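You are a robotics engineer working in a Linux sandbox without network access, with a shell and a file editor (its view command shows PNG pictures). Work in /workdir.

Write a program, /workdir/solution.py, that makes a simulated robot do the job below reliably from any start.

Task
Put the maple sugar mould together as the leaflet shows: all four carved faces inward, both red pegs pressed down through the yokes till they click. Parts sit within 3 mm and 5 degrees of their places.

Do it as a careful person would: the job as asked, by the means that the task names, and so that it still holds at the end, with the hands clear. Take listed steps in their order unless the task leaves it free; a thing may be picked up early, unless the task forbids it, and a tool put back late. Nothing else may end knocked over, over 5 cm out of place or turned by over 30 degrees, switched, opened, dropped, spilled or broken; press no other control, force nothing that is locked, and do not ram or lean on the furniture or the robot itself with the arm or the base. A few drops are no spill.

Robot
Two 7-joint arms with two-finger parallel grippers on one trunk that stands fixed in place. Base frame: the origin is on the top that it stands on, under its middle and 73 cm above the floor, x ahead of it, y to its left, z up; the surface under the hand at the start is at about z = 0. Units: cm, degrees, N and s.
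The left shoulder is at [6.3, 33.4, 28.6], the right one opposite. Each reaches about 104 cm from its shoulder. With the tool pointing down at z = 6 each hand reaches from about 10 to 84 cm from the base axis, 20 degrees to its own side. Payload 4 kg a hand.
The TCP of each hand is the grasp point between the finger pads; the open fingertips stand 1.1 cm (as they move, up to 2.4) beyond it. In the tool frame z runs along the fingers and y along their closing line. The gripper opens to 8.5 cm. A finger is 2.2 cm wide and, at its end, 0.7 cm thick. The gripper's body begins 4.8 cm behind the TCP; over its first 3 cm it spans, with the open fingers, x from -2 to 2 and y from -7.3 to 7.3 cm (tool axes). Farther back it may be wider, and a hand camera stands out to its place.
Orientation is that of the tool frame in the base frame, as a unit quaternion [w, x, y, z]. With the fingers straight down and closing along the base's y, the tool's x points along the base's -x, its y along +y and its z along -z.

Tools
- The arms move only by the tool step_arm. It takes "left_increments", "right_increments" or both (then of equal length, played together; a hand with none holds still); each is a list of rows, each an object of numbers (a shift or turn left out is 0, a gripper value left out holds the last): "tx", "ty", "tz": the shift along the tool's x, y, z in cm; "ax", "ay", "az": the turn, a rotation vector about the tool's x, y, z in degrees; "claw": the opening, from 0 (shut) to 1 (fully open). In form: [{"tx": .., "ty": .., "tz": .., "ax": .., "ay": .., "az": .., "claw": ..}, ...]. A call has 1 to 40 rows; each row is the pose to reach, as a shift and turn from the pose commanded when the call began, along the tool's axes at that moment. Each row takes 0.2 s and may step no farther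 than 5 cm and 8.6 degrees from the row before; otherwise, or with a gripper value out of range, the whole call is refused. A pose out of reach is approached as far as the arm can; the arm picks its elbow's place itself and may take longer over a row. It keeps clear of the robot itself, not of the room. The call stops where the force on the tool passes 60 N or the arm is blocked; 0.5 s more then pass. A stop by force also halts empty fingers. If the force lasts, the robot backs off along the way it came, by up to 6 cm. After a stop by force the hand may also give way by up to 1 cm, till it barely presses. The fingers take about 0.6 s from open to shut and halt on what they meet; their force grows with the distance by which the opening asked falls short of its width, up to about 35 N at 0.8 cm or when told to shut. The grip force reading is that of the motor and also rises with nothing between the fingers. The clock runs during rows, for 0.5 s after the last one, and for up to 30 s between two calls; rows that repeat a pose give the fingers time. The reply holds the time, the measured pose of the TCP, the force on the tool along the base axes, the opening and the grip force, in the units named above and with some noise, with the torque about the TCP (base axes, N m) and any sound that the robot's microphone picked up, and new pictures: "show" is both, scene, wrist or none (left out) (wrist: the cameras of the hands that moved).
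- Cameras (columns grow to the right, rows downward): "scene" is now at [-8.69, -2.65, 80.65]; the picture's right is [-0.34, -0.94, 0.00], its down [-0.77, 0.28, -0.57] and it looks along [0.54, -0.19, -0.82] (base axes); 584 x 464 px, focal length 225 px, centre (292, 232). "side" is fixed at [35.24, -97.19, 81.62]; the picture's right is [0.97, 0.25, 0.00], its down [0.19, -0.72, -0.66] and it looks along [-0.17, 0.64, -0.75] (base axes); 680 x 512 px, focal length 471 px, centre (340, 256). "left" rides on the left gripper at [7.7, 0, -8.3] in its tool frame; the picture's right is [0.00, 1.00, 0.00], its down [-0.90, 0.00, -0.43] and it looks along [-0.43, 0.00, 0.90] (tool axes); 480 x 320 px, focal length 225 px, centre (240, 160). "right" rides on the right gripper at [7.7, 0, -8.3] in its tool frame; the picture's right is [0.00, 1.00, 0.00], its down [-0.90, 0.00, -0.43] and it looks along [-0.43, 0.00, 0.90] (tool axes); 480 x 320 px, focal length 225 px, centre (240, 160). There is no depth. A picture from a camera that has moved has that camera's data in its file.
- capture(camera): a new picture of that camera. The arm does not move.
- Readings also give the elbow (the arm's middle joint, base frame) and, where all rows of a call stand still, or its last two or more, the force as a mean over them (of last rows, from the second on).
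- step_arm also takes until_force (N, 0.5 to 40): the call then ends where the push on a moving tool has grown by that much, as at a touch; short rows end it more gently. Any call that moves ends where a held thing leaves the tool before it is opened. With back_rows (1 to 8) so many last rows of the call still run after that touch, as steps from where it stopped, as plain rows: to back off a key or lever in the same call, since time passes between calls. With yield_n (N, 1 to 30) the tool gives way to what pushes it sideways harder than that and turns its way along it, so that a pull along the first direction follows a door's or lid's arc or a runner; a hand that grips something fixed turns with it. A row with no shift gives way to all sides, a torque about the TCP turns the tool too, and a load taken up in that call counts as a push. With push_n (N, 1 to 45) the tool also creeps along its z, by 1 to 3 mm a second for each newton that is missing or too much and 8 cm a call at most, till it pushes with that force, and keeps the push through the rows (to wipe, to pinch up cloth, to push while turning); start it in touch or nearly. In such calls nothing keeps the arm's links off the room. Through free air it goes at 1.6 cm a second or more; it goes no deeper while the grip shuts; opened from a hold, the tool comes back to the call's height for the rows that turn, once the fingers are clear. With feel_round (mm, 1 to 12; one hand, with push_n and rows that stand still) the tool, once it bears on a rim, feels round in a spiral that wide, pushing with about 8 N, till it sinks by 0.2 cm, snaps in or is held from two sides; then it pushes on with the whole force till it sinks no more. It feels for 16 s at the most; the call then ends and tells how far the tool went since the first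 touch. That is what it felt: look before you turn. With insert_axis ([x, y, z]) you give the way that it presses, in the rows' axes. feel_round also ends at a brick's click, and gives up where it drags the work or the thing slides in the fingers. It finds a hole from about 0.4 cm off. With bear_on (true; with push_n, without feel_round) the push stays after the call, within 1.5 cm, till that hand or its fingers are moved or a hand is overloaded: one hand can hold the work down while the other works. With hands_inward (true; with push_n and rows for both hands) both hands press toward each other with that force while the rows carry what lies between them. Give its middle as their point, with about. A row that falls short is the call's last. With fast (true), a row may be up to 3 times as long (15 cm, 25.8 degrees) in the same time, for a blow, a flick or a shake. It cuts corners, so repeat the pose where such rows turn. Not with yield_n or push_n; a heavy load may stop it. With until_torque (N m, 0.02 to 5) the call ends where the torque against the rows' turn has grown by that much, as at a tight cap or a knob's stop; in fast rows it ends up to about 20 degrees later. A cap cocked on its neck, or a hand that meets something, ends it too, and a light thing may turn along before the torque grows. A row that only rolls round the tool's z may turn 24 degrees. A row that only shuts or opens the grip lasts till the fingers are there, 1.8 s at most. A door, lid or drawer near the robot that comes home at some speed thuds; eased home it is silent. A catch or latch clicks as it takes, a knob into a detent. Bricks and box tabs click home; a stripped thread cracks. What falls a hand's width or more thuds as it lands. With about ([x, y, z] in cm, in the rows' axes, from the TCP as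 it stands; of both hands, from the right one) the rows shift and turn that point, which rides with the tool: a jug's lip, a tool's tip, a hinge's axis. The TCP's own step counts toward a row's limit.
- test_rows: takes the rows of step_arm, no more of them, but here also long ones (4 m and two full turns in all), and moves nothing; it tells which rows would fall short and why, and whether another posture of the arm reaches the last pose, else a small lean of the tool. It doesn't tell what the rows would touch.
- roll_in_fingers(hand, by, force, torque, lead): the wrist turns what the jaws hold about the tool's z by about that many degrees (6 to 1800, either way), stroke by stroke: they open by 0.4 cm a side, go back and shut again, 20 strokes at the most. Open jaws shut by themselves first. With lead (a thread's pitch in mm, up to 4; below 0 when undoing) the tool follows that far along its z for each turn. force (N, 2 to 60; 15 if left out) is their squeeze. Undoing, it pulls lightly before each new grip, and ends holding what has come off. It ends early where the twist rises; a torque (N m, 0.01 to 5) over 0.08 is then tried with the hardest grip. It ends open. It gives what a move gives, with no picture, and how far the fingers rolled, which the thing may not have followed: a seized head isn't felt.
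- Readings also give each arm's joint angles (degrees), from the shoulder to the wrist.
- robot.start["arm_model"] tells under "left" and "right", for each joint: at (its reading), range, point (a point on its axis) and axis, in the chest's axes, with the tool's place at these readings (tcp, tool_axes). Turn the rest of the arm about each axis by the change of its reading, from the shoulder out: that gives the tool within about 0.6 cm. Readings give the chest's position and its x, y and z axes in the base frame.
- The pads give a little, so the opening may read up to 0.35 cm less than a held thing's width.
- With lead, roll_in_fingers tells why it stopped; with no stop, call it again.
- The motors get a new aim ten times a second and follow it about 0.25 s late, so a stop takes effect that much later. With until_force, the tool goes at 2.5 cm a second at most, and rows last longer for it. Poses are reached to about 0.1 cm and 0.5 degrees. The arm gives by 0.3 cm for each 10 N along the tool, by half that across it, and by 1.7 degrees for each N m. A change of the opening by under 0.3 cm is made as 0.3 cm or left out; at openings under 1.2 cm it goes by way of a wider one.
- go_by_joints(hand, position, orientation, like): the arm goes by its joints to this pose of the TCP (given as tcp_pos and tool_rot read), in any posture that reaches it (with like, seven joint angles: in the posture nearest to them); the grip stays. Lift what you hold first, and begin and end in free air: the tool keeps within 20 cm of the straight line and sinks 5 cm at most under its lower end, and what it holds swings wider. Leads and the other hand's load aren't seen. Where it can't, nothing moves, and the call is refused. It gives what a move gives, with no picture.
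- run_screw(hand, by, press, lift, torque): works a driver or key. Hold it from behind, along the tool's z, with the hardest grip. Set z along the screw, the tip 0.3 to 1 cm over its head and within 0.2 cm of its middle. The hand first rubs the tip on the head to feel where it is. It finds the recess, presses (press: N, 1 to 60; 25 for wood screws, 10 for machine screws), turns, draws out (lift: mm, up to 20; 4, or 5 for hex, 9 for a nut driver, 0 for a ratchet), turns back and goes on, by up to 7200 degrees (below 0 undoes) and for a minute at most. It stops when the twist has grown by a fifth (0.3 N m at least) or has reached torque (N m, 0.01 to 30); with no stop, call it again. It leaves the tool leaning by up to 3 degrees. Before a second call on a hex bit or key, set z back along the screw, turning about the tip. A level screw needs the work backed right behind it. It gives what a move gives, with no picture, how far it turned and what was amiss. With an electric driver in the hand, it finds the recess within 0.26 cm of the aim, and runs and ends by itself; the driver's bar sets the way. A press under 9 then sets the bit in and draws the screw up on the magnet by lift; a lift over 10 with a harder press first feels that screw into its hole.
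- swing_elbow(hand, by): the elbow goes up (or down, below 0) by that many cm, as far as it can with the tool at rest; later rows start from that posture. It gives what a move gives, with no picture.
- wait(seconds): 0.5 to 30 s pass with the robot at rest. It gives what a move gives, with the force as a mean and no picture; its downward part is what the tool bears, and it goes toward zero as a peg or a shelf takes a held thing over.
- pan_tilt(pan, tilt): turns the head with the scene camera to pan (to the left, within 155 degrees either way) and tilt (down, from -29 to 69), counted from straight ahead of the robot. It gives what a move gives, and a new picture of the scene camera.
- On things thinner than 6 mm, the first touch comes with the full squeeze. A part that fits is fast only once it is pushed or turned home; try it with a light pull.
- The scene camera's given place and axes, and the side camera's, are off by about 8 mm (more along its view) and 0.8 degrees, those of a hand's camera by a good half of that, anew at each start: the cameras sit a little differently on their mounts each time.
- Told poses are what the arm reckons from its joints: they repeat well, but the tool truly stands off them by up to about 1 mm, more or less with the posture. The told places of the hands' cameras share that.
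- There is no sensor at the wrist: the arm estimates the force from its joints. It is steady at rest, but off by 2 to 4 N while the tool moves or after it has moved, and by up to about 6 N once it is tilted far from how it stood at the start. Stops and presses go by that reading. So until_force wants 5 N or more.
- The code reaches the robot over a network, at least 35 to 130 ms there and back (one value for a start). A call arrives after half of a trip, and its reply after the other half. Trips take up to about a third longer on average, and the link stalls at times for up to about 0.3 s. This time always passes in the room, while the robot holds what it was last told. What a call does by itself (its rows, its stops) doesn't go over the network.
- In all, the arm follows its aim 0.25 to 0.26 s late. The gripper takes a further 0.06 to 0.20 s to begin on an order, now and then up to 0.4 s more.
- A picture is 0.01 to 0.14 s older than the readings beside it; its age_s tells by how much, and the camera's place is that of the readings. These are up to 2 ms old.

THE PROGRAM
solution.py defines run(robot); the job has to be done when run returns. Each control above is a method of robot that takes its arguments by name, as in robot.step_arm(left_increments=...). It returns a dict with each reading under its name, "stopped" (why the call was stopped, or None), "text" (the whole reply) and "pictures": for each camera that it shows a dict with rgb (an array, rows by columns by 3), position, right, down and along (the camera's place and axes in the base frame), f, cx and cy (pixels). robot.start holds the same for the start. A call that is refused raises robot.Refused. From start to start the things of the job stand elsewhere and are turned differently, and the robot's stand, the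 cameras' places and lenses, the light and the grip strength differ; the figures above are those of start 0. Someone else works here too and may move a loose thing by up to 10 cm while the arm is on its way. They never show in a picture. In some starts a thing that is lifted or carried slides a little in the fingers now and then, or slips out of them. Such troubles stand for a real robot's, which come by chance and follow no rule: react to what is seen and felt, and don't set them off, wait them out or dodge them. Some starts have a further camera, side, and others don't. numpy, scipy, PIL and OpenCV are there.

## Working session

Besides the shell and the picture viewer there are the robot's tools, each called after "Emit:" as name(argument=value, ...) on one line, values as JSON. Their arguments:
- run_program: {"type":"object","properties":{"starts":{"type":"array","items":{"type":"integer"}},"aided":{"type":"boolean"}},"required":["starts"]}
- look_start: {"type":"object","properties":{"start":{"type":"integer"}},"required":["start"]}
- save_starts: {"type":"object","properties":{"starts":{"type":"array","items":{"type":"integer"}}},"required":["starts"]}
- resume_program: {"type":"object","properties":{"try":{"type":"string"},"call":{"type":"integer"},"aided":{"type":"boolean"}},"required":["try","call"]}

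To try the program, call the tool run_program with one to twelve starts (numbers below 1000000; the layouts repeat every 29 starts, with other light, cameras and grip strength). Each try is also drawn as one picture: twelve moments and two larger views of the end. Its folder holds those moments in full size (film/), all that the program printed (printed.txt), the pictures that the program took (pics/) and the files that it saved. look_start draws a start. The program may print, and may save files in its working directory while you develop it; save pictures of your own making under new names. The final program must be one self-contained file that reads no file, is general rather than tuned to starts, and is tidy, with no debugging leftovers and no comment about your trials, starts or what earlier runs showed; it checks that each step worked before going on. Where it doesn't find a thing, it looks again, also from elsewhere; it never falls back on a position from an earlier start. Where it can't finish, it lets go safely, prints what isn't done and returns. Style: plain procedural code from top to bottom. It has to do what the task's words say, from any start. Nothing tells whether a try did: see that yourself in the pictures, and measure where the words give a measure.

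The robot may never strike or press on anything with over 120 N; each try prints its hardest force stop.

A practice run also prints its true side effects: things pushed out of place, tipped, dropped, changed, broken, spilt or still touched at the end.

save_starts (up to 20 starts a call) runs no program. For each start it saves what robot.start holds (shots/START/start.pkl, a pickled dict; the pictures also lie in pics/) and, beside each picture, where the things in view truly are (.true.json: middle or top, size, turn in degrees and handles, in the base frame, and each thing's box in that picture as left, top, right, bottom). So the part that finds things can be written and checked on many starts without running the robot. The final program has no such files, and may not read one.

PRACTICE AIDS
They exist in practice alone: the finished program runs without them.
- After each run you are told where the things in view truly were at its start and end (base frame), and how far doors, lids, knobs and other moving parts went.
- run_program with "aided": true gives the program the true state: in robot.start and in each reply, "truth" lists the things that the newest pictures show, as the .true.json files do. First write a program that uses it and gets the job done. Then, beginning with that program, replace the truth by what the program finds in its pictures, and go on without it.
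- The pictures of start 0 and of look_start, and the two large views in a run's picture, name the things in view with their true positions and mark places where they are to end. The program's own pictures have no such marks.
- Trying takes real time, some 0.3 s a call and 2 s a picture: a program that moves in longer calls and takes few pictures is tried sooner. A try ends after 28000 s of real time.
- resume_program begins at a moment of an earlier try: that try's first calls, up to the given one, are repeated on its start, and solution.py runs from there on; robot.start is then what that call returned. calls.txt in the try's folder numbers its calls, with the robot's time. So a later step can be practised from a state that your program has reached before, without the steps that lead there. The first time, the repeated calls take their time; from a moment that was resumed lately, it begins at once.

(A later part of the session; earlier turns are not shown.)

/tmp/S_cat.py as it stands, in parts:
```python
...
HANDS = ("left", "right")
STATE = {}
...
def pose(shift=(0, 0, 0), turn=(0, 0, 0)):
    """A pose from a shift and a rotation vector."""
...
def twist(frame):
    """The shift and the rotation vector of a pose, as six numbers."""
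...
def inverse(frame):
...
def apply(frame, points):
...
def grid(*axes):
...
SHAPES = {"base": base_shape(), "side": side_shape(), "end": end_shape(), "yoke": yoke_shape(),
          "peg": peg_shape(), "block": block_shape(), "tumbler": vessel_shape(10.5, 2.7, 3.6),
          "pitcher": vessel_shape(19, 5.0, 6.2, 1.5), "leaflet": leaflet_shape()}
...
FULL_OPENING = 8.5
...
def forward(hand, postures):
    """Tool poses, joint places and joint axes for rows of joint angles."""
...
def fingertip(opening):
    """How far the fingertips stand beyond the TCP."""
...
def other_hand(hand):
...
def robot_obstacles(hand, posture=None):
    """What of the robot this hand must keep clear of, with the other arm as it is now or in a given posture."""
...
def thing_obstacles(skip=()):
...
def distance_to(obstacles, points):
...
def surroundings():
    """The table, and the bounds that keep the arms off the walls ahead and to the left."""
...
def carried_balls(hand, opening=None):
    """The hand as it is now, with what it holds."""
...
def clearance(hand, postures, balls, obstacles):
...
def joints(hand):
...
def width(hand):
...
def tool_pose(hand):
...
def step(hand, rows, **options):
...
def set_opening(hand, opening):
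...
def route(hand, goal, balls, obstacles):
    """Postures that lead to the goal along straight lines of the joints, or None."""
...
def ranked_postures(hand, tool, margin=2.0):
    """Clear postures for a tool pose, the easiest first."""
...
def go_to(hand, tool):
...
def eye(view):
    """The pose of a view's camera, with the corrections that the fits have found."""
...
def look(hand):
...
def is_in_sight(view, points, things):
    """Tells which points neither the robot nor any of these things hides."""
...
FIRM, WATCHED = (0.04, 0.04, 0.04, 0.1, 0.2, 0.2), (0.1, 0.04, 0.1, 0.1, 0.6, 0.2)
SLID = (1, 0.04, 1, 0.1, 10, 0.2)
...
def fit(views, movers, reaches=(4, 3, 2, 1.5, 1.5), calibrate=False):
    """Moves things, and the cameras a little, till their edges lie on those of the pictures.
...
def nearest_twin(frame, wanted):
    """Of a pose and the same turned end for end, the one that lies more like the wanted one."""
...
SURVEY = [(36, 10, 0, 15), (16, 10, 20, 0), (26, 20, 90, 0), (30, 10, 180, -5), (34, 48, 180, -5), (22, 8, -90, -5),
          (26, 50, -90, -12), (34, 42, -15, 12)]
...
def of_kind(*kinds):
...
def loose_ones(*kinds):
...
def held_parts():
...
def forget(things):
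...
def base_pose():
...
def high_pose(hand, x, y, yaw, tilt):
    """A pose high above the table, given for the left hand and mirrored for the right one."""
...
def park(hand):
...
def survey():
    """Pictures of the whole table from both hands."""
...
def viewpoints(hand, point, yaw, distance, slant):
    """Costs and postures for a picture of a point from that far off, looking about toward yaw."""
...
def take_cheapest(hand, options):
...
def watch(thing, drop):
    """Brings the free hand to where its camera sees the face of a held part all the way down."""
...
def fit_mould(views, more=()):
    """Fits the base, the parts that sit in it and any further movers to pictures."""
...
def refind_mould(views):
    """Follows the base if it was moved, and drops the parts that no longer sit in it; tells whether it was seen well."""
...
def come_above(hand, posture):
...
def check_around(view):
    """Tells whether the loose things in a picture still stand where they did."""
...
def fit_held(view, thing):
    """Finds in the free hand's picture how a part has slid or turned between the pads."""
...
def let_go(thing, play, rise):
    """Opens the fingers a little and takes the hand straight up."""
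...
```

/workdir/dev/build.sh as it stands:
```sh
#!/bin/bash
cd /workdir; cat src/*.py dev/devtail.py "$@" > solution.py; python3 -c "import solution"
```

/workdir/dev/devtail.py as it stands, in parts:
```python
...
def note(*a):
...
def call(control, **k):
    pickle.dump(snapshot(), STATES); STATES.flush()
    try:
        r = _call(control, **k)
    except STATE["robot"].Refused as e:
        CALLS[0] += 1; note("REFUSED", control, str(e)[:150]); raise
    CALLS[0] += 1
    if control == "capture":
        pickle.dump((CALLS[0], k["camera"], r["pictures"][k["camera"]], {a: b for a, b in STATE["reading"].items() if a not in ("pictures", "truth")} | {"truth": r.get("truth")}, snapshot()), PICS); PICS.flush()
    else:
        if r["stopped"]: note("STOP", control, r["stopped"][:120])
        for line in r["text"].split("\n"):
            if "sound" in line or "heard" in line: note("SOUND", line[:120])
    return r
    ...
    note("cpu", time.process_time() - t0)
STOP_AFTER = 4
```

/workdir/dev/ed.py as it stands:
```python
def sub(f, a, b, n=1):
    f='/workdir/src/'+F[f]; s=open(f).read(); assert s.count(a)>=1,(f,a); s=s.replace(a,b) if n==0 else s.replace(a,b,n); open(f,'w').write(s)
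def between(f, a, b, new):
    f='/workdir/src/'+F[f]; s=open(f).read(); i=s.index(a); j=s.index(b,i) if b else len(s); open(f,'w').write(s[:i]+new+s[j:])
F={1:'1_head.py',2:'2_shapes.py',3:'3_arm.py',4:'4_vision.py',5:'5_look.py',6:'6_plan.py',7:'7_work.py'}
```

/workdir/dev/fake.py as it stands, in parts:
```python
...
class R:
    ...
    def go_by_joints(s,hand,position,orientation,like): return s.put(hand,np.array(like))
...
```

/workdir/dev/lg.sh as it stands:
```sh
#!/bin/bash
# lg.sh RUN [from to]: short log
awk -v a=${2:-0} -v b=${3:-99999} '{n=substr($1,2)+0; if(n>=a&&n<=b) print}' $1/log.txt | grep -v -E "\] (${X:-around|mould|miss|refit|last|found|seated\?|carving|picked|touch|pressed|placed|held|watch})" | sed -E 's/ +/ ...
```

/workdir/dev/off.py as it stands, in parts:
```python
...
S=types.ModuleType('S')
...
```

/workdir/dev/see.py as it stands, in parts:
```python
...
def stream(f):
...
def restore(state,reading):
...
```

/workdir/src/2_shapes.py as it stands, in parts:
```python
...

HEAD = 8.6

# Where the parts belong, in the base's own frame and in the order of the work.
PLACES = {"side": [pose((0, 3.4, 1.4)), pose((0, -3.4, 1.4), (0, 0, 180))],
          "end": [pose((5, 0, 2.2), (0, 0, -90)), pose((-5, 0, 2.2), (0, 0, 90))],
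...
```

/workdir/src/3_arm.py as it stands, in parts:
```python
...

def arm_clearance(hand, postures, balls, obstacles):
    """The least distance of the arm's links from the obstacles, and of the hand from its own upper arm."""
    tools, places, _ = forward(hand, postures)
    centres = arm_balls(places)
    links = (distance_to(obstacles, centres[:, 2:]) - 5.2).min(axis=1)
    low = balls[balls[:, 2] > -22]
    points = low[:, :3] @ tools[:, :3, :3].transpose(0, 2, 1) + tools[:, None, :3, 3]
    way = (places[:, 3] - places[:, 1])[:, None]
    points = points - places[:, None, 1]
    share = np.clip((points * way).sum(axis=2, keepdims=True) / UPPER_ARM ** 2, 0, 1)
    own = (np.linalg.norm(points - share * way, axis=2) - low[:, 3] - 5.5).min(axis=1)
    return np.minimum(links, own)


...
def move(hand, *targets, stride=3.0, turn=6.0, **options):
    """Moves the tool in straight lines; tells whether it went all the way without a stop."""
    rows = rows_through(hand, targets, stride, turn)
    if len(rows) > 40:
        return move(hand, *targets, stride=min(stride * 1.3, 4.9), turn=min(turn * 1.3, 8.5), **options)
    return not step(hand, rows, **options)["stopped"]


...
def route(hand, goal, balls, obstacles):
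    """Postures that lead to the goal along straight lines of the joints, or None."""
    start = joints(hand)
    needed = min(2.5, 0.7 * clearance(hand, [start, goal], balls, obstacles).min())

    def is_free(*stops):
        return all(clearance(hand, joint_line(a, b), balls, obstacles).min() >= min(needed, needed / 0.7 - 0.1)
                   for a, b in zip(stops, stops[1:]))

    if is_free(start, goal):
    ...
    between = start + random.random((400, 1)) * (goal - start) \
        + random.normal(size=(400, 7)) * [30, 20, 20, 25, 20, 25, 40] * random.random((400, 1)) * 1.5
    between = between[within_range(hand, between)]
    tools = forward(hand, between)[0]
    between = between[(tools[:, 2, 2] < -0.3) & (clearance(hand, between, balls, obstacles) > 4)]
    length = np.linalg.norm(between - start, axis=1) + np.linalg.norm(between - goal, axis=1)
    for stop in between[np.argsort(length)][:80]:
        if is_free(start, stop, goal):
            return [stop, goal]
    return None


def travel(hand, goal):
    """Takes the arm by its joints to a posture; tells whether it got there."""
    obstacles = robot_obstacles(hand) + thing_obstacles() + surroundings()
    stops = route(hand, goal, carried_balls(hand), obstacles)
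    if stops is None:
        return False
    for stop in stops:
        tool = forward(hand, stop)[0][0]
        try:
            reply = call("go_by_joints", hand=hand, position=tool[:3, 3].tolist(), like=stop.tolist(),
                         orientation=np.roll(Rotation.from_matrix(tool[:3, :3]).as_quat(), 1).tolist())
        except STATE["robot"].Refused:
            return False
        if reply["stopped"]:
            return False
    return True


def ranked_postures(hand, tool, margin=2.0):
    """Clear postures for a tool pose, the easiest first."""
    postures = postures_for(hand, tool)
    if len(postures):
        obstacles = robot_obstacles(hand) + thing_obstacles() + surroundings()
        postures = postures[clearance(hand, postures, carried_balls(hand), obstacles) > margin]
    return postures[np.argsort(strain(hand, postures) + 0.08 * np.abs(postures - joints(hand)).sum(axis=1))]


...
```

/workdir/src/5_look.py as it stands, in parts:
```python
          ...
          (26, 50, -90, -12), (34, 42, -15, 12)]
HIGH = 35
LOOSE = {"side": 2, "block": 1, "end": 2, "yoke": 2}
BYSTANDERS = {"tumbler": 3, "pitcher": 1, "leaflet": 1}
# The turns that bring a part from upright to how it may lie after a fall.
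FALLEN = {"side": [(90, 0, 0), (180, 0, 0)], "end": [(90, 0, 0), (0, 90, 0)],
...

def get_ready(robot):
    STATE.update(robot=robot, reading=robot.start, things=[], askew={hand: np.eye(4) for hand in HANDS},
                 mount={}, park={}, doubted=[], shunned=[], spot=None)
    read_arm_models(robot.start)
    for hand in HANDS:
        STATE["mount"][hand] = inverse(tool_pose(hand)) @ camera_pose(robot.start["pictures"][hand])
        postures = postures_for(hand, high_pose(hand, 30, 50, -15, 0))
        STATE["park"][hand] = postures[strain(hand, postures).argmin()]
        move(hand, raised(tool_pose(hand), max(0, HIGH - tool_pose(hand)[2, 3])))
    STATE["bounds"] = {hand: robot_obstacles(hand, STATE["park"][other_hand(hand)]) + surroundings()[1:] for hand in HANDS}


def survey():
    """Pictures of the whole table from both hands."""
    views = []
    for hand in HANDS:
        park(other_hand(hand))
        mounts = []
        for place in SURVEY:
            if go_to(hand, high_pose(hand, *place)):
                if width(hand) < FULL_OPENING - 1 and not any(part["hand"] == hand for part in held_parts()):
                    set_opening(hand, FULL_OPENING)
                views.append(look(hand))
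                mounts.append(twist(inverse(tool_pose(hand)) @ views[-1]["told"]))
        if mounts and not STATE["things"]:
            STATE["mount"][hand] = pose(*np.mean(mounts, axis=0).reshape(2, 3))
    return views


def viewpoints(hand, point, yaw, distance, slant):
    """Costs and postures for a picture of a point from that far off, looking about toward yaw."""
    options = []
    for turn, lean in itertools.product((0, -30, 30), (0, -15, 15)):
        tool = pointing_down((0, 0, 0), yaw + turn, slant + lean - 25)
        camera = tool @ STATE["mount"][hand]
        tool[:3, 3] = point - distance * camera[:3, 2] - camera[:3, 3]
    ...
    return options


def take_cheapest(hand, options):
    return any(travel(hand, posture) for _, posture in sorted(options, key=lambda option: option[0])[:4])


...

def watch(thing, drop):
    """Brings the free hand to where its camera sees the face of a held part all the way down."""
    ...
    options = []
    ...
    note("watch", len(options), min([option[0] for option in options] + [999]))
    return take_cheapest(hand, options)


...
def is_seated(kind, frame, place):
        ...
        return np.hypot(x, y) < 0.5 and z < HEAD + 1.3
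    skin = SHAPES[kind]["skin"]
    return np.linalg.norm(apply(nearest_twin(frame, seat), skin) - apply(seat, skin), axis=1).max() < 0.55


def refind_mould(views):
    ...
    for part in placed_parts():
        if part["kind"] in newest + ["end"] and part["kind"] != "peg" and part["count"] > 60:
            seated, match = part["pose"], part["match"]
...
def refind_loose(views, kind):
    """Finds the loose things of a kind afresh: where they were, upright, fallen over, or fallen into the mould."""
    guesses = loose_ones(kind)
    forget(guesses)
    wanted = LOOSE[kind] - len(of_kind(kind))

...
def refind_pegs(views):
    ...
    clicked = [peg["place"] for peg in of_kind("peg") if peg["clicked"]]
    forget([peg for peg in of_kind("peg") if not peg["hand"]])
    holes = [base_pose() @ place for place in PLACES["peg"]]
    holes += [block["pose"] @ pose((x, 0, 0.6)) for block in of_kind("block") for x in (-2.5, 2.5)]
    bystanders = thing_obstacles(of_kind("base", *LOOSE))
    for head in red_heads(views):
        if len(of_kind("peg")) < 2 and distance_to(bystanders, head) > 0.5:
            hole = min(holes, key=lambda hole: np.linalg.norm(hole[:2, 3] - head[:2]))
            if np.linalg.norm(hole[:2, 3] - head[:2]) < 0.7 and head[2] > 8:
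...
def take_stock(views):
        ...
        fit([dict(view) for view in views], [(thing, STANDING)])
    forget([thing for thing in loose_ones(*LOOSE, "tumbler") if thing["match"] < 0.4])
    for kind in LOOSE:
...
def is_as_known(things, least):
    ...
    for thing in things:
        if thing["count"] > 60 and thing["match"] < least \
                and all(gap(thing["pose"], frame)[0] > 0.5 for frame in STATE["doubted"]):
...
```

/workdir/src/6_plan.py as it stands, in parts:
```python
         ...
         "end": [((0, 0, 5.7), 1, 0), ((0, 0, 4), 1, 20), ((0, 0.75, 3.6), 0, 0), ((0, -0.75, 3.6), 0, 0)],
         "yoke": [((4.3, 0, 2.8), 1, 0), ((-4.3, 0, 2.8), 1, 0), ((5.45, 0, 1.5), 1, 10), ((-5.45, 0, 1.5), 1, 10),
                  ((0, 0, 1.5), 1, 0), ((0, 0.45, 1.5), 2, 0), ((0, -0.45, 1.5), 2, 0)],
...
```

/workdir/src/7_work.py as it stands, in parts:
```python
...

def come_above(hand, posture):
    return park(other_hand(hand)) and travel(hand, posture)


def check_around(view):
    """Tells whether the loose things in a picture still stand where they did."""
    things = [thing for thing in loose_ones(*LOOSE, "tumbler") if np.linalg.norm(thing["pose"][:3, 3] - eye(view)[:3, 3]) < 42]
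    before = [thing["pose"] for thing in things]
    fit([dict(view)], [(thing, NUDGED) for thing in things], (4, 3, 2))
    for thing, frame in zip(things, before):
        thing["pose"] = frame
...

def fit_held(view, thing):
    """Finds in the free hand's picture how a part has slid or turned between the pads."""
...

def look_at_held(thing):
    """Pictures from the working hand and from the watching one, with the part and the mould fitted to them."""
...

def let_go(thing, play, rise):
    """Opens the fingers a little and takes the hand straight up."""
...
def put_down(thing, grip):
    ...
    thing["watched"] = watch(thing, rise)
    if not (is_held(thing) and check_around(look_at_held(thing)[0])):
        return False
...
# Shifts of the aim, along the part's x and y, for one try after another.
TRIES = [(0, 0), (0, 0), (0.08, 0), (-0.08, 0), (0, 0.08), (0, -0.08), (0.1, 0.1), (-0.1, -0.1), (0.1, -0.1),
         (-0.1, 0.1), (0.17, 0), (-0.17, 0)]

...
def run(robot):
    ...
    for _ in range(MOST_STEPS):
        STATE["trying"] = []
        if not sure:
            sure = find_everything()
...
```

View /tmp/a.png

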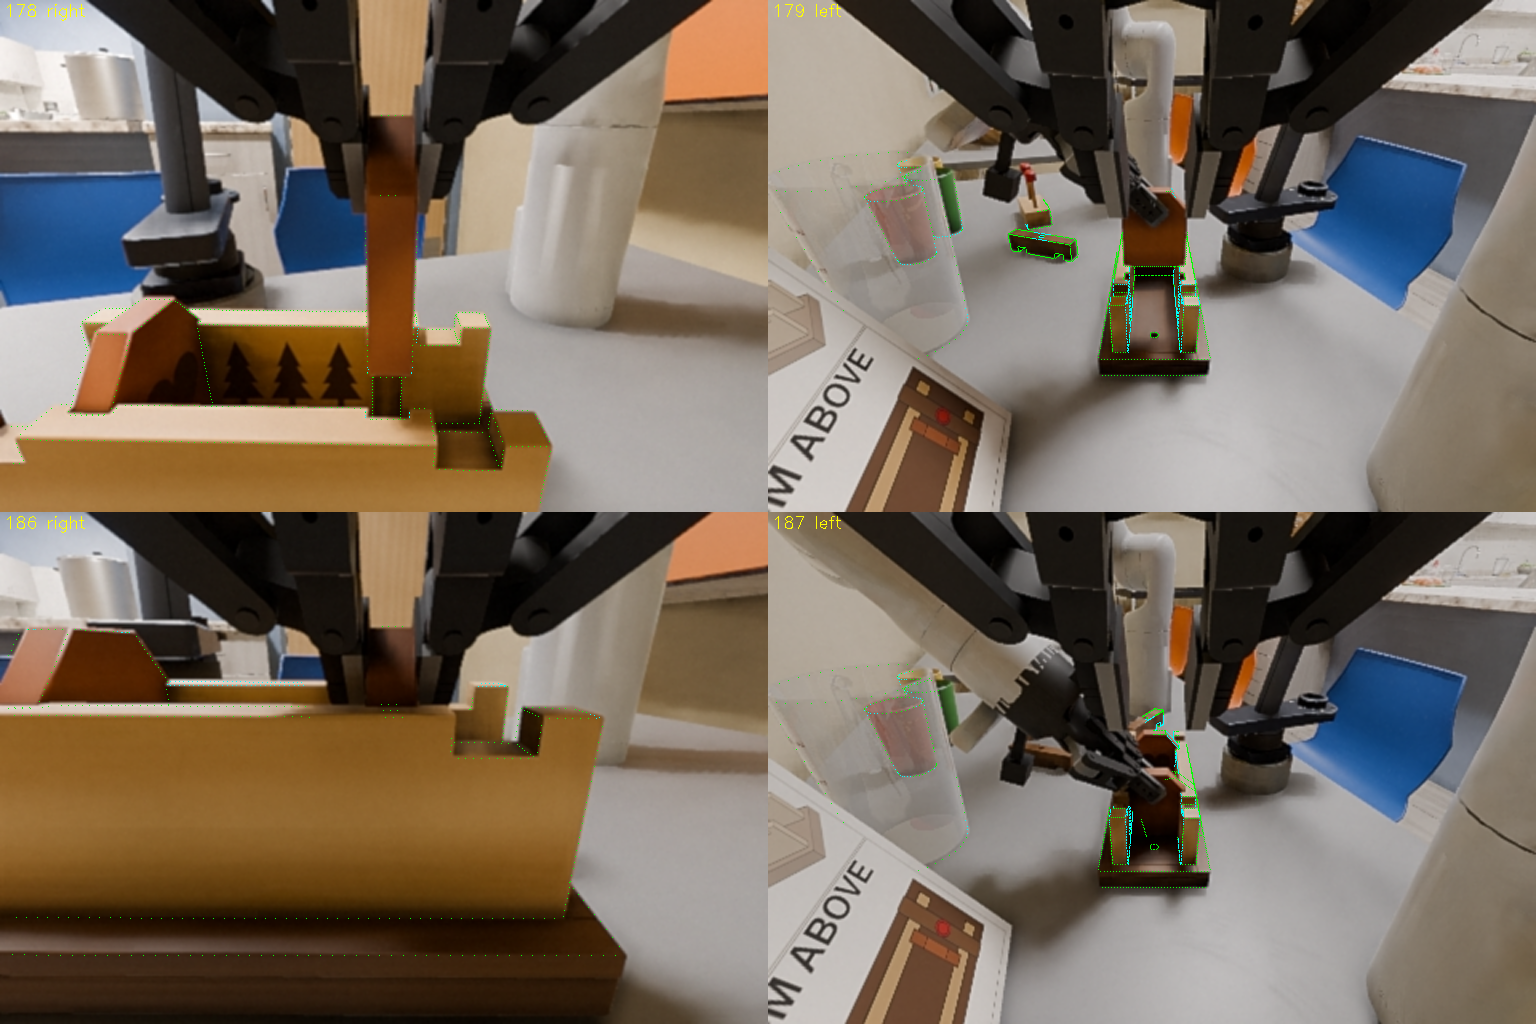

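```bash
cd /workdir && X=zzz W=200 dev/lg.sh runs/008_start27 260 274; sed -n 263,272p runs/008_start27/calls.txt; X=zzz W=200 dev/lg.sh runs/009_start27 156 166;  X=zzz W=200 dev/lg.sh runs/009_start27 200 214; X=zzz W=200 dev/lg.sh runs/009_start27 324 332
```

```text
[263 603s] held [-0.039 0.008 -0.031 0.004 -0.014 0.003] 0.586 [ 0.129 0.008 0.007 -0.006 -6.428 0.015] 0.710 106
[263 603s] SLID
[263 603s] mould [((0.5), 324), ((0.86), 344), ((0.75), 317), ((0.72), 84)]
[263 603s] miss [ 0.859 -0.072 -2.792 -0.005 -6.443 0.044]
[265 606s] held [ 0.004 -0.002 -0.007 -0.007 0.015 0.004] 0.524 [ 1.158 0.004 1.022 0.004 -8.215 0.026] 0.667 106
[265 606s] SLID
[265 606s] mould [((0.55), 306), ((0.79), 348), ((0.78), 298), ((0.74), 86)]
[265 606s] miss [-0.016 0.006 0.329 0.043 -8.194 -0.101]
[267 608s] held [-0.009 -0.005 -0.001 0.009 0.009 -0.001] 0.699 [-0.121 -0.005 0.089 0. 0.758 0.005] 0.718 106
[267 608s] mould [((0.76), 179), ((0.81), 324), ((0.75), 295), ((0.7), 124)]
[267 608s] miss [ 0.031 0.052 -0.421 0.063 0.034 -0.041]
[268 610s] last [-0.061 0.073 -0.031 0.063 0.034 -0.203]
[271 615s] held [-0.022 -0.002 0.004 0.02 -0.015 -0.015] 0.454 [-0.801 0.005 -0.484 0.005 7.511 0.001] 0.598 106
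[271 615s] SLID
[271 615s] mould [((0.73), 177), ((0.75), 313), ((0.77), 262), ((0.69), 94)]
[271 615s] down 0 [ 0.364 -0.142 5.596 0.036 -7.472 -0.133] [-2.4 0.1 0.9]
[273 618s] held [ 0.005 -0.008 0.002 0.001 -0.007 -0.005] 0.473 [ 0.696 -0.013 0.595 0.03 -7.22 -0.018] 0.646 106
[273 618s] SLID
[273 618s] mould [((0.76), 184), ((0.88), 325), ((0.81), 308), ((0.75), 124)]
[273 618s] miss [-0.087 0.117 -0.798 0.028 -0.065 -0.089]
263 603.1 s capture
264 605.5 s step_arm
265 605.6 s capture
266 608.1 s step_arm
267 608.1 s capture
268 610.4 s step_arm
269 613.1 s step_arm
270 614.8 s step_arm
271 614.8 s capture
272 617.8 s step_arm
[158 364s] held [ 0.024 0.001 0.391 0. -0.521 -0.001] 0.828 0.828 24.000 1
[158 364s] mould [((0.6), 516), ((0.79), 426), ((0.78), 526), ((0.63), 28)] [-0.094 -0.012 -0.003 0.003 -0.139 0.009]
[158 364s] down 1 [-0.2 -0.036 -0.322 0.102 0.945 0.492] [-0.5 1.6 4.1]
[163 369s] seated? end [ 0.015 -0.064 -0.006 0.237 0.134 0.952] 0.821 0.873 199.700
[163 369s] plan end left 137.335 [ -1.201 0. 6.901 0. 135. 0. ] mould [ 18.984 -18.37 2.214 -0.013 -0.122 -94.849]
[164 373s] FAILED
[212 512s] seated? end [-0.036 -0.15 0.038 -0.232 0.423 0.457] 0.794 0.784 1073.800
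[212 512s] found side []
[212 512s] found block [((0.83), 565, [35.9, -57.5, 0.0, -0.0, -0.0, -94.8])]
[212 512s] found end [((0.8), 1134, [29.4, -44.5, 0.0, 0.1, -0.0, -83.5])]
[212 512s] found yoke [((0.85), 1905, [17.0, -39.0, -0.0, 0.0, -0.0, -107.7]), ((0.81), 2208, [29.2, -30.5, -0.0, 0.0, -0.0, -83.8])]
[212 512s] found peg [ 36.099 -55.082 9.435] [ 36.099 -55.06 0.604 -0.006 -0.011 -94.81 ] 0.000
[212 512s] found peg [ 35.63 -60.126 9.377] [ 35.679 -60.042 0.605 -0.006 -0.011 -94.81 ] 0.000
[212 512s] carving end [ 0.624 -0.028] 19
[212 512s] plan end right 210.344 [ -1.471 0. 6.55 -155.885 0. -90. ] mould [ 18.92 -18.389 2.222 -0.026 -0.126 -94.881]
[213 519s] FAILED
[325 793s] held [-0.071 0.002 0.046 -0.006 1.097 0.006] 0.778 0.778 94.100 1
[325 793s] mould [((0.75), 340), ((0.87), 423), ((0.75), 402), ((0.76), 221), ((0.56), 156), ((0.78), 184)] [-0.047 0.035 0.083 -0.013 0.27 0.062]
[325 793s] down 0 [ 0.048 -0.017 0.072 -0.268 -0.979 -0.432] [0.3 1.5 2.8]
[330 798s] seated? end [ 0.011 -0.062 -0.012 -0.01 -0.085 0.36 ] 0.841 0.827 277.900
[330 798s] seated? end [ 0.107 0.132 0.01 0.348 -0.958 -0.897] 0.695 0.733 266.600
[330 798s] seated? yoke [ 0.028 0.15 -0.014 2.697 0.236 -0.286] 0.767 0.806 312.100
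[330 798s] plan yoke right 102.411 [ -5.492 0. 3.992 0. 135. 0. ] mould [ 21.456 -18.614 6.031 -0.026 -0.113 -94.799]
[331 801s] FAILED
```

```bash
cd /workdir && python3 - <<'EOF'
import sys; sys.path.insert(0,'dev')
from see import *
P=stream('runs/008_start27/pics.pkl')
for p in P:
    if p[0] in (267,271): print(p[3]['text'][:700]); print(p[3]['right_tcp_pos'], p[3]['stopped'])
EOF
grep -c . runs/009_start27/calls.txt; sed -n 162,166p runs/009_start27/calls.txt;  sed -n 329,333p runs/009_start27/calls.txt
```

```text
time: 608.1
left_tcp_pos: [29.98, 49.99, 34.96]
left_tool_rot: [-0.001, 0.131, 0.991, 0.0]
left_contact_force: [0.8, 0.6, -0.1]
left_ft_torque: [0.17, 0.27, 0.01]
left_width: 2.08
left_finger_force: 0.0
left_joint angles: [-35.5, -2.3, 0.0, 100.9, 0.1, 81.4, -129.5]
left_elbow: [4.3, 32.5, 70.59]
right_tcp_pos: [8.8, -18.48, 17.34]
right_tool_rot: [0.003, 0.73, 0.684, -0.002]
right_contact_force: [-1.9, 0.3, 1.5]
right_ft_torque: [-0.1, -0.36, -0.03]
right_width: 1.4
right_finger_force: 34.0
right_joint angles: [45.8, -11.5, -26.3, 143.5, -6.7, 47.5, 19.2]
right_elbow: [0.41, -39.6, 69.77]
right joints allow a turn about the tool's z of: [160.0, -150.0]
chest position: [-0.02, -0.0, 28.59]
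c
[8.8, -18.48, 17.34] None
time: 614.8
left_tcp_pos: [29.98, 50.01, 34.97]
left_tool_rot: [-0.001, 0.131, 0.991, 0.001]
left_contact_force: [0.8, 0.7, -0.1]
left_ft_torque: [0.16, 0.29, 0.05]
left_width: 2.08
left_finger_force: 0.1
left_joint angles: [-35.5, -2.3, 0.0, 100.9, 0.1, 81.4, -129.4]
left_elbow: [4.3, 32.5, 70.59]
right_tcp_pos: [8.81, -18.3, 15.57]
right_tool_rot: [0.002, 0.73, 0.684, -0.004]
right_contact_force: [-2.4, 0.1, 0.9]
right_ft_torque: [-0.18, -0.37, -0.04]
right_width: 1.4
right_finger_force: 33.9
right_joint angles: [-7.8, -22.3, -61.1, 145.1, -25.6, 49.5, 52.4]
right_elbow: [-10.42, -31.63, 67.29]
right hand out of reach, approached as far as the arm can: row 3 (row 3: joint 4 at its end (1 i
[8.81, -18.3, 15.57] None
722
162 369.5 s capture
163 369.6 s capture
164 372.6 s step_arm
165 374.2 s step_arm
166 385.1 s go_by_joints
329 797.8 s capture
330 797.9 s capture
331 801.0 s step_arm
332 802.5 s step_arm
333 808.8 s go_by_joints
```

```bash
cd /workdir && python3 - <<'EOF'
import sys; sys.path.insert(0,'dev')
from see import *
P=stream('runs/008_start27/pics.pkl')
for p in P:
    if p[0] in (271,): print(p[3]['text'][640:1500])
P=stream('runs/009_start27/pics.pkl');ST=stream('runs/009_start27/states.pkl')
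print(ST[5]['arm']['right']['range'])
for c in (163,212,330):
    p=[p for p in P if p[0]==c][0]
    restore(ST[c],p[3])
    for h in S.HANDS:
        ob=S.robot_obstacles(h)+S.thing_obstacles()+S.surroundings(); b=S.carried_balls(h)
        print(c,h,S.joints(h),S.tool_pose(h)[:3,3],S.clearance(h,[S.joints(h),S.STATE['park'][h]],b,ob),S.route(h,S.STATE['park'][h],b,ob))
EOF
sed -n 205,216p runs/009_start27/calls.txt
```

```text
as far as the arm can: row 3 (row 3: joint 4 at its end (1 is at the shoulder); short by 0.4 cm and 0.0 degrees)
right joints allow a turn about the tool's z of: [160.0, -150.0]
chest position: [-0.02, -0.0, 28.59]
chest axes: [[1.0, 0.0, 0.0], [0.0, 1.0, 0.0], [0.0, 0.0, 1.0]]
[[-175.  175.]
 [-126.  126.]
 [-175.  175.]
 [   2.  145.]
 [-175.  175.]
 [-117.  117.]
 [-175.  175.]]
163 left [ 60.5  42.9  -1.   47.6 -16.3 100.4 -58.1] [ 24.48 -18.72  30.14] [4.199 7.32 ] [array([  6.909,  14.079,  -2.997,  82.342,  -6.26 ,  89.885, -99.095]), array([ -35.412,   -2.26 ,    0.144,  100.836,    0.002,   81.428, -129.448])]
163 right [ 77.1  13.8  -5.6 122.4   2.8  73.5   1.3] [  9.24 -16.86  19.89] [3.137 7.32 ] None
212 left [ -34.5   -2.1    1.   100.7    0.    81.6 -129.3] [30.02 50.02 34.97] [7.322 7.32 ] [array([ -35.412,   -2.26 ,    0.144,  100.836,    0.002,   81.428, -129.448])]
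212 right [ 78.2  12.4 -55.3 134.5  25.7  58.4  18.5] [  2.12 -15.86  16.59] [4.476 7.32 ] [array([ 65.843,  -0.402, -59.2  , 127.404,  14.801,  68.133,  37.936]), array([ -35.404,   -2.265,    0.135,  100.826,    0.008,   81.423, -129.46 ])]
330 left [86.4 28.2 -2.9 96.5  1.3 54.8  5.4] [  6.98 -12.95  16.87] [2.687 7.32 ] None
330 right [ 17.4  19.7  -0.4 104.  -12.6  89.2 -18.6] [ 26.7  -19.16  25.42] [5.84  6.847] [array([ -35.404,   -2.265,    0.135,  100.826,    0.008,   81.423, -129.46 ])]
205 500.3 s go_by_joints
206 500.3 s capture
207 503.9 s go_by_joints
208 504.0 s capture
209 506.2 s go_by_joints
210 509.4 s go_by_joints
211 512.1 s go_by_joints
212 512.1 s capture
213 519.2 s step_arm
214 521.2 s step_arm
215 522.9 s go_by_joints
216 532.7 s go_by_joints
```

```bash
cd /workdir && for r in runs/008_start{11,24,7,6} runs/009_start{11,24,2}; do echo == $r; grep -E "plan |left the tool|FAILED|thud" $r/log.txt | sed -E 's/ +/ /g; s/; the commanded.*//; s/\] (mould|stage) .*/] \1/' | cut -c1-110 | grep -B1 -A1 -E "left the tool|FAILED" | grep -v "^--"; done; X=zzz W=170 dev/lg.sh runs/009_start2 284 293; grep -h " held " runs/009_start{11,24}/log.txt | awk '{print}' | sed -E 's/ +/ /g' | python3 -c "
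import sys,re
for l in sys.stdin:
    v=[float(x) for x in re.findall(r'-?\d+\.\d*',l.split('held')[1])]
    if (abs(v[0])>.25 or abs(v[2])>.25 or abs(v[4])>2): print(l.strip())"
```

```text
== runs/008_start11
[74 202s] plan side right 25.523 [ 2.6 0. 6.298 -180. 0. 0. ] mould
[84 224s] STOP step_arm stopped in row 5 (right hand): the held thing left the tool
[84 224s] FAILED
[151 455s] plan side left 31.292 [ 2.6 0. 6.298 0. 180. 0. ] mould
[176 498s] plan end left 0.568 [ 0. 0. 7.399 0. 180. 0. ] mould
[196 539s] FAILED
[198 549s] STOP go_by_joints stopped (left hand): the held thing left the tool
[198 549s] SOUND heard: thud
[250 708s] plan end left 9.543 [ -0.02 0.03 7.393 -0.052 -178.949 0.039] mould
[252 731s] FAILED
[308 896s] plan end right 47.370 [ 0.44 0. 7.341 178.46 -0. -23.495] mould
[332 947s] plan end left 98.495 [ 0.85 0. 7.171 173.867 -0. -46.587] mould
[345 982s] STOP go_by_joints stopped (left hand): the held thing left the tool
[345 982s] SOUND heard: thud
[345 982s] FAILED
== runs/008_start24
[89 234s] plan side right 19.595 [ 0. 0. 6.298 -180. 0. 0. ] mould
[102 261s] STOP go_by_joints stopped (right hand): the held thing left the tool
[102 261s] SOUND heard: thud
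[102 261s] FAILED
[169 497s] plan side right 15.279 [ 0. 0. 6.298 0. 180. 0. ] mould
[193 539s] plan end left 0.634 [ 0. 0. 7.399 0. 180. 0. ] mould
[205 568s] STOP step_arm stopped in row 7 (left hand): the held thing left the tool
[205 568s] FAILED
[266 772s] plan end right 43.959 [ 0.44 0. 7.341 178.46 -0. -23.495] mould
[302 835s] FAILED
[346 974s] plan end right 47.943 [ 0.053 -0.005 7.158 -179.089 -0.129 17.053] mould
== runs/008_start7
[90 266s] plan side right 48.917 [ 0.439 0. 6.24 178.46 -0. -23.495] mould
[107 301s] FAILED
[161 484s] plan side right 61.883 [ 0.427 -0.003 6.23 178.352 -0.122 -24.235] mould
== runs/008_start6
[280 638s] plan yoke left 25.561 [ 4.3 0. 4.486 -180. 0. 0. ] mould
[298 683s] FAILED
[343 818s] plan yoke left 64.845 [ 4.4 0.002 4.477 179.999 -0.014 0.013] mould
[501 1237s] plan side right 6.111 [ 0. 0. 6.298 0. 180. 0. ] mould
[516 1276s] FAILED
[566 1468s] plan side right 0.100 [ -0.048 -0.018 6.319 0.109 -179.887 0.002] stage
[570 1520s] FAILED
[622 1711s] plan side right 0.087 [ -0.067 -0.016 6.329 0.112 -179.91 -0.001] stage
[626 1761s] FAILED
== runs/009_start11
[129 295s] plan end left 0.328 [ 0. 0. 7.399 -180. 0. 0. ] mould
[130 300s] FAILED
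[192 510s] plan end left 0.505 [ 0. 0. 7.399 0. 180. 0. ] mould
[224 561s] plan end right 44.573 [ 0.44 0. 7.341 178.46 -0. -23.495] mould
[235 584s] STOP step_arm stopped in row 6 (right hand): the held thing left the tool
[235 584s] FAILED
[299 794s] plan end right 90.116 [ 0. 1.544 4.394 100.84 -100.84 41.769] stage
== runs/009_start24
[164 384s] plan end right 44.052 [ 0.44 0. 7.341 178.46 -0. -23.495] mould
[267 542s] FAILED
[270 545s] plan end right 14.338 [ 0.754 0.018 8.183 -179.732 -0.013 9.748] mould
== runs/009_start2
[282 564s] plan yoke left 24.647 [ -4.3 0. 4.486 0. 180. 0. ] mould
[293 591s] STOP step_arm stopped in row 7 (left hand): the held thing left the tool
[293 591s] FAILED
[355 782s] plan yoke right 95.506 [-1.152 1.602 1.5 84.923 35.176 35.176] stage
[368 814s] FAILED
[392 903s] STOP go_by_joints stopped (right hand): the held thing left the tool
[392 903s] SOUND heard: thud
[433 1019s] plan yoke right 40.847 [-1.136 1.641 1.5 85.001 34.911 34.911] stage
[435 1036s] FAILED
[491 1222s] plan yoke right 98.158 [ -1.41 -1.264 1.5 -80.928 46.724 -46.724] stage
[502 1255s] FAILED
[560 1425s] plan yoke right 28.827 [ -1.439 -1.262 1.5 -80.838 46.948 -46.948] stage
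[571 1455s] plan yoke right 111.844 [ 5.492 0. 3.992 -0. -135. -0. ] mould
[583 1480s] STOP step_arm stopped in row 7 (right hand): the held thing left the tool
[583 1480s] SOUND heard: thud
[583 1480s] FAILED
[286 580s] refit yoke [-0.146 0.032 -0. -0. 0. 0.109] 0.953 172.900
[286 580s] around [('block', (0.94), 143), ('yoke', (0.95), 172)]
[288 584s] refit yoke [ 0.092 -0.015 -0. 0. 0.001 -0.116] 0.967 173.600
[290 587s] refit yoke [-0.025 -0.005 -0. 0. 0.001 -0.002] 0.939 173.500
[291 588s] picked [-0.024 0.001 -0.014 -0.018 0.422 0.08 ] 2.000
[293 591s] STOP row 7 (left hand): the held thing left the tool; the commanded pose is now the measured one
[293 591s] FAILEDTraceback (most recent call last):
  File "<string>", line 5, in <module>
    if (abs(v[0])>.25 or abs(v[2])>.25 or abs(v[4])>2): print(l.strip())
            ~^^^
IndexError: list index out of range
```

```bash
cd /workdir && for s in 11 24 2 27; do echo == $s; grep -h -E "\] (held|plan) " runs/009_start$s/log.txt | sed -E 's/ +/ /g' | python3 -c "
import sys,re
k=''
for l in sys.stdin:
    if '] plan' in l: k=l.split()[3]; continue
    v=[float(x) for x in re.findall(r'-?\d+\.\d*',l.split('held')[1])]
    if (abs(v[0])>.25 or abs(v[2])>.25 or abs(v[4])>2) and v[8]>30 and v[6]>.6 and (k!='peg' or $s!=27): print(k,l.strip())" | head -14; done; X=zzz W=170 dev/lg.sh runs/009_start24 175 200 | grep -E "held|down|STOP"
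```

```text
== 11
end [344 912s] held [ 0.278 -0.018 -0.122 0.018 -0.018 -0.034] 0.871 0.871 142.000 1
yoke [409 1036s] held [ 0.024 -0.008 0.043 0.009 5.405 0.011] 0.881 0.881 151.200 1
yoke [420 1045s] held [ 0.256 -0.003 -0.005 0.008 -6.704 0.003] 0.881 0.881 145.800 1
peg [452 1110s] held [ 0.297 -0. -0.222 0. -1.265 0. ] 0.904 0.904 60.800 1
peg [466 1130s] held [-0.665 -0.001 1.006 0.002 -8.37 -0. ] 0.926 0.241 81.900 85
peg [477 1147s] held [-0.638 -0.001 0.856 0.001 -9.676 -0. ] 0.911 0.178 82.700 85
peg [488 1165s] held [-0.833 -0. 0.705 0.001 12.694 0. ] 0.925 0.255 84.200 85
peg [526 1246s] held [ 0.276 0.001 -0.184 -0.001 -0.727 0. ] 0.876 0.876 67.700 1
peg [537 1259s] held [ 0.608 -0. 0.6 0. 0.127 -0. ] 0.631 0.000 53.000 85
== 24
end [126 328s] held [ 0.167 -0.008 1.639 0.014 1.629 0.04 ] 0.631 0.383 110.000 85
end [137 344s] held [-0.226 -0. 0.28 -0. 5.186 0.001] 0.756 0.617 111.000 85
end [140 349s] held [ 0.166 -0.008 -0.203 0.013 -4.608 0.037] 0.726 0.532 159.000 85
end [148 361s] held [-0.256 -0.001 0.226 0. 4.009 0.004] 0.784 0.621 114.000 85
end [151 366s] held [ 0.204 -0.008 -0.17 0.009 -4.139 0.032] 0.670 0.524 155.000 85
end [159 377s] held [ 0.102 -0.001 0.036 0.003 -2.241 0.005] 0.728 0.728 114.000 85
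end [193 431s] held [ 0.709 0.01 -0.069 -0.005 9.599 -0.001] 0.879 0.254 128.000 85
end [204 448s] held [ 0.01 0.013 -1.372 -0.007 11.891 0.007] 0.872 0.089 97.200 85
end [218 466s] held [-0.217 0.009 -0.943 -0.005 9.028 0.001] 0.727 0.260 74.900 85
end [226 481s] held [ 0.063 0.009 -0.118 -0.005 -3.967 0.001] 0.932 0.498 66.100 85
end [237 498s] held [ 0.677 0.011 -0.464 -0.006 8.553 0. ] 0.921 0.307 139.000 85
end [248 514s] held [-0.266 0.012 -0.254 -0.006 5.861 0.007] 0.915 0.588 74.500 85
end [259 530s] held [ 0.777 0.011 -0.049 -0.006 9.335 0. ] 0.875 0.224 141.000 85
end [275 557s] held [ 0.322 0.003 -0.587 -0.003 9.725 -0.009] 0.902 0.595 68.500 85
== 2
side [86 240s] held [ 0.246 0.005 0.704 0.002 -0.262 -0.019] 0.947 0.947 308.700 1
end [190 428s] held [-0.298 0.007 -1.192 -0.008 12.959 0.012] 0.871 0.161 81.000 85
end [201 444s] held [-0.195 0.008 -1.234 -0.008 11.264 0.012] 0.916 0.118 84.000 85
end [212 460s] held [-0.424 0.001 -1.106 -0.002 13.602 -0.004] 0.840 0.117 89.000 85
end [223 476s] held [ 0.383 0.007 -0.98 -0.006 9.363 0.01 ] 0.908 0.353 82.000 85
end [234 491s] held [-0.326 0.007 -1.144 -0.005 13.275 0.007] 0.923 0.111 85.600 85
yoke [565 1442s] held [ 0.064 0.006 0.329 -0.009 -4.132 -0.05 ] 0.850 0.850 167.700 1
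== 27
end [136 336s] held [ 0.373 -0.007 -0.245 0.007 -1.276 -0.024] 0.864 0.656 51.100 85
end [150 353s] held [ 0.421 -0.011 -0.777 0.01 9.383 -0.022] 0.862 0.319 89.000 85
[179 414s] held [ 0.215 0.001 -0.134 -0.001 0.796 -0.003] 0.809 0.809 54.000 1
[182 415s] held [-0.007 0.012 -0.019 -0.005 -0.304 0.008] 0.881 0.881 84.000 1
[185 417s] held [ 0.045 0.011 0.018 -0.006 -0.603 0.006] 0.897 0.897 86.000 1
[188 427s] STOP row 22 (right hand)
[190 427s] held [-0.762 -0.001 -0.053 0. -8.572 -0.002] 0.549 0.550 12.000 85
[190 427s] down 0 [-1.797 0.025 0.36 -0.003 8.506 0.006] [-0.8 2. 1.3]
[193 431s] held [ 0.709 0.01 -0.069 -0.005 9.599 -0.001] 0.879 0.254 128.000 85
[196 434s] held [ 0.071 0.012 0.043 -0.006 -0.935 0.012] 0.910 0.910 88.000 1
```

```bash
cd /workdir/dev && python3 - <<'EOF'
from ed import *
between(3,'def travel(','def ranked_postures(','''def go_by_joints(hand, posture, splits=2):
    """One straight line of the joints; if the robot refuses it, it is tried in halves."""
    tool = forward(hand, posture)[0][0]
    try:
        return not call("go_by_joints", hand=hand, position=tool[:3, 3].tolist(), like=posture.tolist(),
                        orientation=np.roll(Rotation.from_matrix(tool[:3, :3]).as_quat(), 1).tolist())["stopped"]
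    except STATE["robot"].Refused:
        if not splits:
            return None
    return go_by_joints(hand, (joints(hand) + posture) / 2, splits - 1) and go_by_joints(hand, posture, splits - 1)


def travel(hand, goal):
    """Takes the arm to a posture. Gives True if it got there, False if it was stopped, None if there is no way."""
    arrived = None
    for stop in route(hand, goal, carried_balls(hand), all_obstacles(hand)):
        arrived = go_by_joints(hand, stop)
        if not arrived:
            break
    return arrived


''')
sub(3,'''        obstacles = robot_obstacles(hand) + thing_obstacles() + surroundings()
        postures = postures[clearance(hand, postures, carried_balls(hand), obstacles) > margin]''','''        postures = postures[clearance(hand, postures, carried_balls(hand), all_obstacles(hand)) > margin]''')
sub(3,'''def arm_clearance(''','''def all_obstacles(hand):
    return robot_obstacles(hand) + thing_obstacles() + surroundings()


def arm_clearance(''')
sub(3,'''along straight lines of the joints, or None."""''','''along straight lines of the joints; empty if there is no way."""''')
sub(3,'''            return [stop, goal]
    return None''','''            return [stop, goal]
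    return []''')
sub(3,'''    return not step(hand, rows, **options)["stopped"]''','''    reply = step(hand, rows, **options)
    return not reply["stopped"] and "out of reach" not in reply["text"]''')
sub(5,'''def get_ready(''','''def is_holding(hand):
    return any(part["hand"] == hand for part in held_parts())


def make_room(hand):
    """Parks the other hand unless it holds a part; this one goes first if it is in the way."""
    other = other_hand(hand)
    return is_holding(other) or park(other) or park(hand) and park(other)


def open_wide(hand):
    if width(hand) < FULL_OPENING - 1:
        set_opening(hand, FULL_OPENING)


def get_ready(''')
between(5,'def survey(','def viewpoints(','''def survey():
    """Pictures of the whole table; a hand that holds a part stays where it is."""
    views = []
    for hand in HANDS:
        if is_holding(hand):
            views.append(look(hand))
            continue
        make_room(hand)
        mounts = []
        for place in SURVEY:
            if go_to(hand, high_pose(hand, *place)):
                open_wide(hand)
                views.append(look(hand))
                mounts.append(twist(inverse(tool_pose(hand)) @ views[-1]["told"]))
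        if mounts and not STATE["things"]:
            STATE["mount"][hand] = pose(*np.mean(mounts, axis=0).reshape(2, 3))
    return views


''')
between(5,'def take_cheapest(','def watch(','''def take_viewpoint(hand, options):
    """Goes to the cheapest viewpoint that there is a way to, with the fingers out of the picture's middle."""
    open_wide(hand)
    return any(travel(hand, posture) for _, posture in sorted(options, key=lambda option: option[0])[:4])


def look_at(hand, point, yaw, distance, slant):
    """A list with one picture of a point; empty if there is no way."""
    if not is_holding(hand) and make_room(hand) and take_viewpoint(hand, viewpoints(hand, point, yaw, distance, slant)):
        return [look(hand)]
    return []


''')
sub(5,'return take_cheapest(hand, options)','return take_viewpoint(hand, options)')
sub(5,'''    guesses = loose_ones(kind)
    forget(guesses)''','''    guesses = [thing for thing in loose_ones(kind) if thing["count"] > SEEN]
    forget(guesses)''')
sub(5,'''if thing["match"] < 0.4])''','''if thing["match"] < 0.4 and thing["count"] > SEEN])''')
sub(5,'''HIGH = 35
''','''HIGH = 35
# A fit tells something about a thing only if so many of its edge points were in sight.
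SEEN = 60
''')
sub(5,'''part["count"] > 60''','''part["count"] > SEEN''')
sub(5,'''thing["count"] > 60''','''thing["count"] > SEEN''')
sub(5,'''    forget([peg for peg in of_kind("peg") if not peg["hand"]])
''','''    forget([peg for peg in of_kind("peg") if not peg["hand"]
            and sum(is_in_sight(view, apply(peg["pose"], [(0, 0, HEAD)]), [])[0] for view in views) > 3])
''')
sub(5,'''        if len(of_kind("peg")) < 2 and distance_to(bystanders, head) > 0.5:
''','''        known = [apply(peg["pose"], (0, 0, HEAD)) for peg in of_kind("peg") if not peg["hand"]]
        if len(of_kind("peg")) < 2 and distance_to(bystanders, head) > 0.5 \\
                and all(np.linalg.norm(head - other) > 1.5 for other in known):
''')
between(7,'def come_above(','def check_around(','''def come_above(hand, posture):
    """Takes a hand to where its work begins, by way of its parking place if need be."""
    arrived = make_room(hand) and travel(hand, posture)
    if arrived is None:
        arrived = park(hand) and travel(hand, posture)
    STATE["no way"] = arrived is None
    return arrived


''')
between(7,'def fit_held(','def let_go(','''def find_slide(view, thing):
    """Finds in the free hand's picture whether a part has slid or turned between the pads."""
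    view = dict(view, told=view["told"] @ view["jitter"], jitter=np.eye(4))
    pads = pose((0, 0, fingertip(thing["width"]) - 0.7))

    def fit_from(x, z, angle):
        thing["held"] = pads @ pose((x, 0, z), (0, angle, 0)) @ inverse(pads) @ thing["gripped"]
        fit([dict(view)], [(thing, SLID)], (4, 3, 2, 1.5, 1.5))
        return thing["match"] * thing["count"] / (thing["count"] + 30), thing["match"], thing["count"], thing["held"]

    fits = [fit_from(0, 0, 0)]
    if fits[0][1] < 0.75 and fits[0][2] > 25:
        fits += [fit_from(*start) for start in grid((-0.6, 0, 0.6), (-0.6, 0, 0.6, 1.2), range(-18, 19, 6))]
    _, match, count, held = max(fits, key=lambda entry: entry[0] + 0.08 * (entry is fits[0]))
    slide = twist(held @ inverse(thing["gripped"]))
    slid = match > 0.65 and count > 40 and farthest(thing["kind"], held, thing["gripped"]) > 0.2
    note("SLID" if slid else "held", slide, match, fits[0][1], count, len(fits))
    if slid:
        thing["gripped"] = pose(slide[:3] * [1, 0, 1], slide[3:] * [0, 1, 0]) @ thing["gripped"]


def look_at_held(thing):
    """The working hand's picture, after the part and the mould were fitted to it and to the watching hand's."""
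    views = [look(thing["hand"])]
    if thing["watched"]:
        views.append(dict(look(other_hand(thing["hand"])), partner=views[0]))
        fit_mould(views)
        find_slide(views[1], thing)
    thing["held"] = thing["gripped"]
    fit_mould(views, [(thing, WATCHED if thing["watched"] else FIRM)])
    return views[0]


''')
sub(7,'look_at_held(thing)[0]','look_at_held(thing)',0)
sub(5,'''    skin = SHAPES[kind]["skin"]
    return np.linalg.norm(apply(nearest_twin(frame, seat), skin) - apply(seat, skin), axis=1).max() < 0.55
''','''    return farthest(kind, nearest_twin(frame, seat), seat) < 0.55
''')
sub(2,'''

HEAD = 8.6
''','''

def farthest(kind, first, second):
    """How far a point of a shape moves at the most between two poses."""
    skin = SHAPES[kind]["skin"]
    return np.linalg.norm(apply(first, skin) - apply(second, skin), axis=1).max()


HEAD = 8.6
''')
sub(7,'''        STATE["trying"] = []
''','''        STATE.update({"trying": [], "no way": False})
''')
sub(7,'''            sure = bool(held_parts()) and np.linalg.norm(STATE["spot"] - base_pose()[:3, 3]) < 14 \\
                and refind_mould([look(hand) for hand in HANDS])
''','''            is_over_mould = held_parts() and np.linalg.norm(STATE["spot"] - base_pose()[:3, 3]) < 14
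            sure = STATE["no way"] or is_over_mould and refind_mould([look(hand) for hand in HANDS])
''')
sub(6,'''((4.3, 0, 2.8), 1, 0), ((-4.3, 0, 2.8), 1, 0), ((5.45, 0, 1.5), 1, 10), ((-5.45, 0, 1.5), 1, 10),''','''((5.45, 0, 1.5), 1, 0), ((-5.45, 0, 1.5), 1, 0), ((4.3, 0, 2.8), 1, 20), ((-4.3, 0, 2.8), 1, 20),''')
sub(7,'''(0.1, 0.1), (-0.1, -0.1), (0.1, -0.1),
         (-0.1, 0.1), (0.17, 0), (-0.17, 0)]''','''(0.1, 0.1), (-0.1, -0.1), (0.1, -0.1),
         (-0.1, 0.1)]''')
EOF
cd .. && sed -i 's/STOP_AFTER = 4/STOP_AFTER = 7/' dev/devtail.py && sed -i 's/note("REFUSED", control, str(e)\[:150\])/note("REFUSED", control, str(e)[:150], *([joints(k["hand"]), np.array(k["like"])] if "like" in k else []))/; s/if "sound" in line or "heard" in line: note("SOUND", line\[:120\])/if "sound" in line or "heard" in line or "out of reach" in line: note("SOUND", line[:160])/' dev/devtail.py && dev/build.sh && echo ok
```

```text
ok
```

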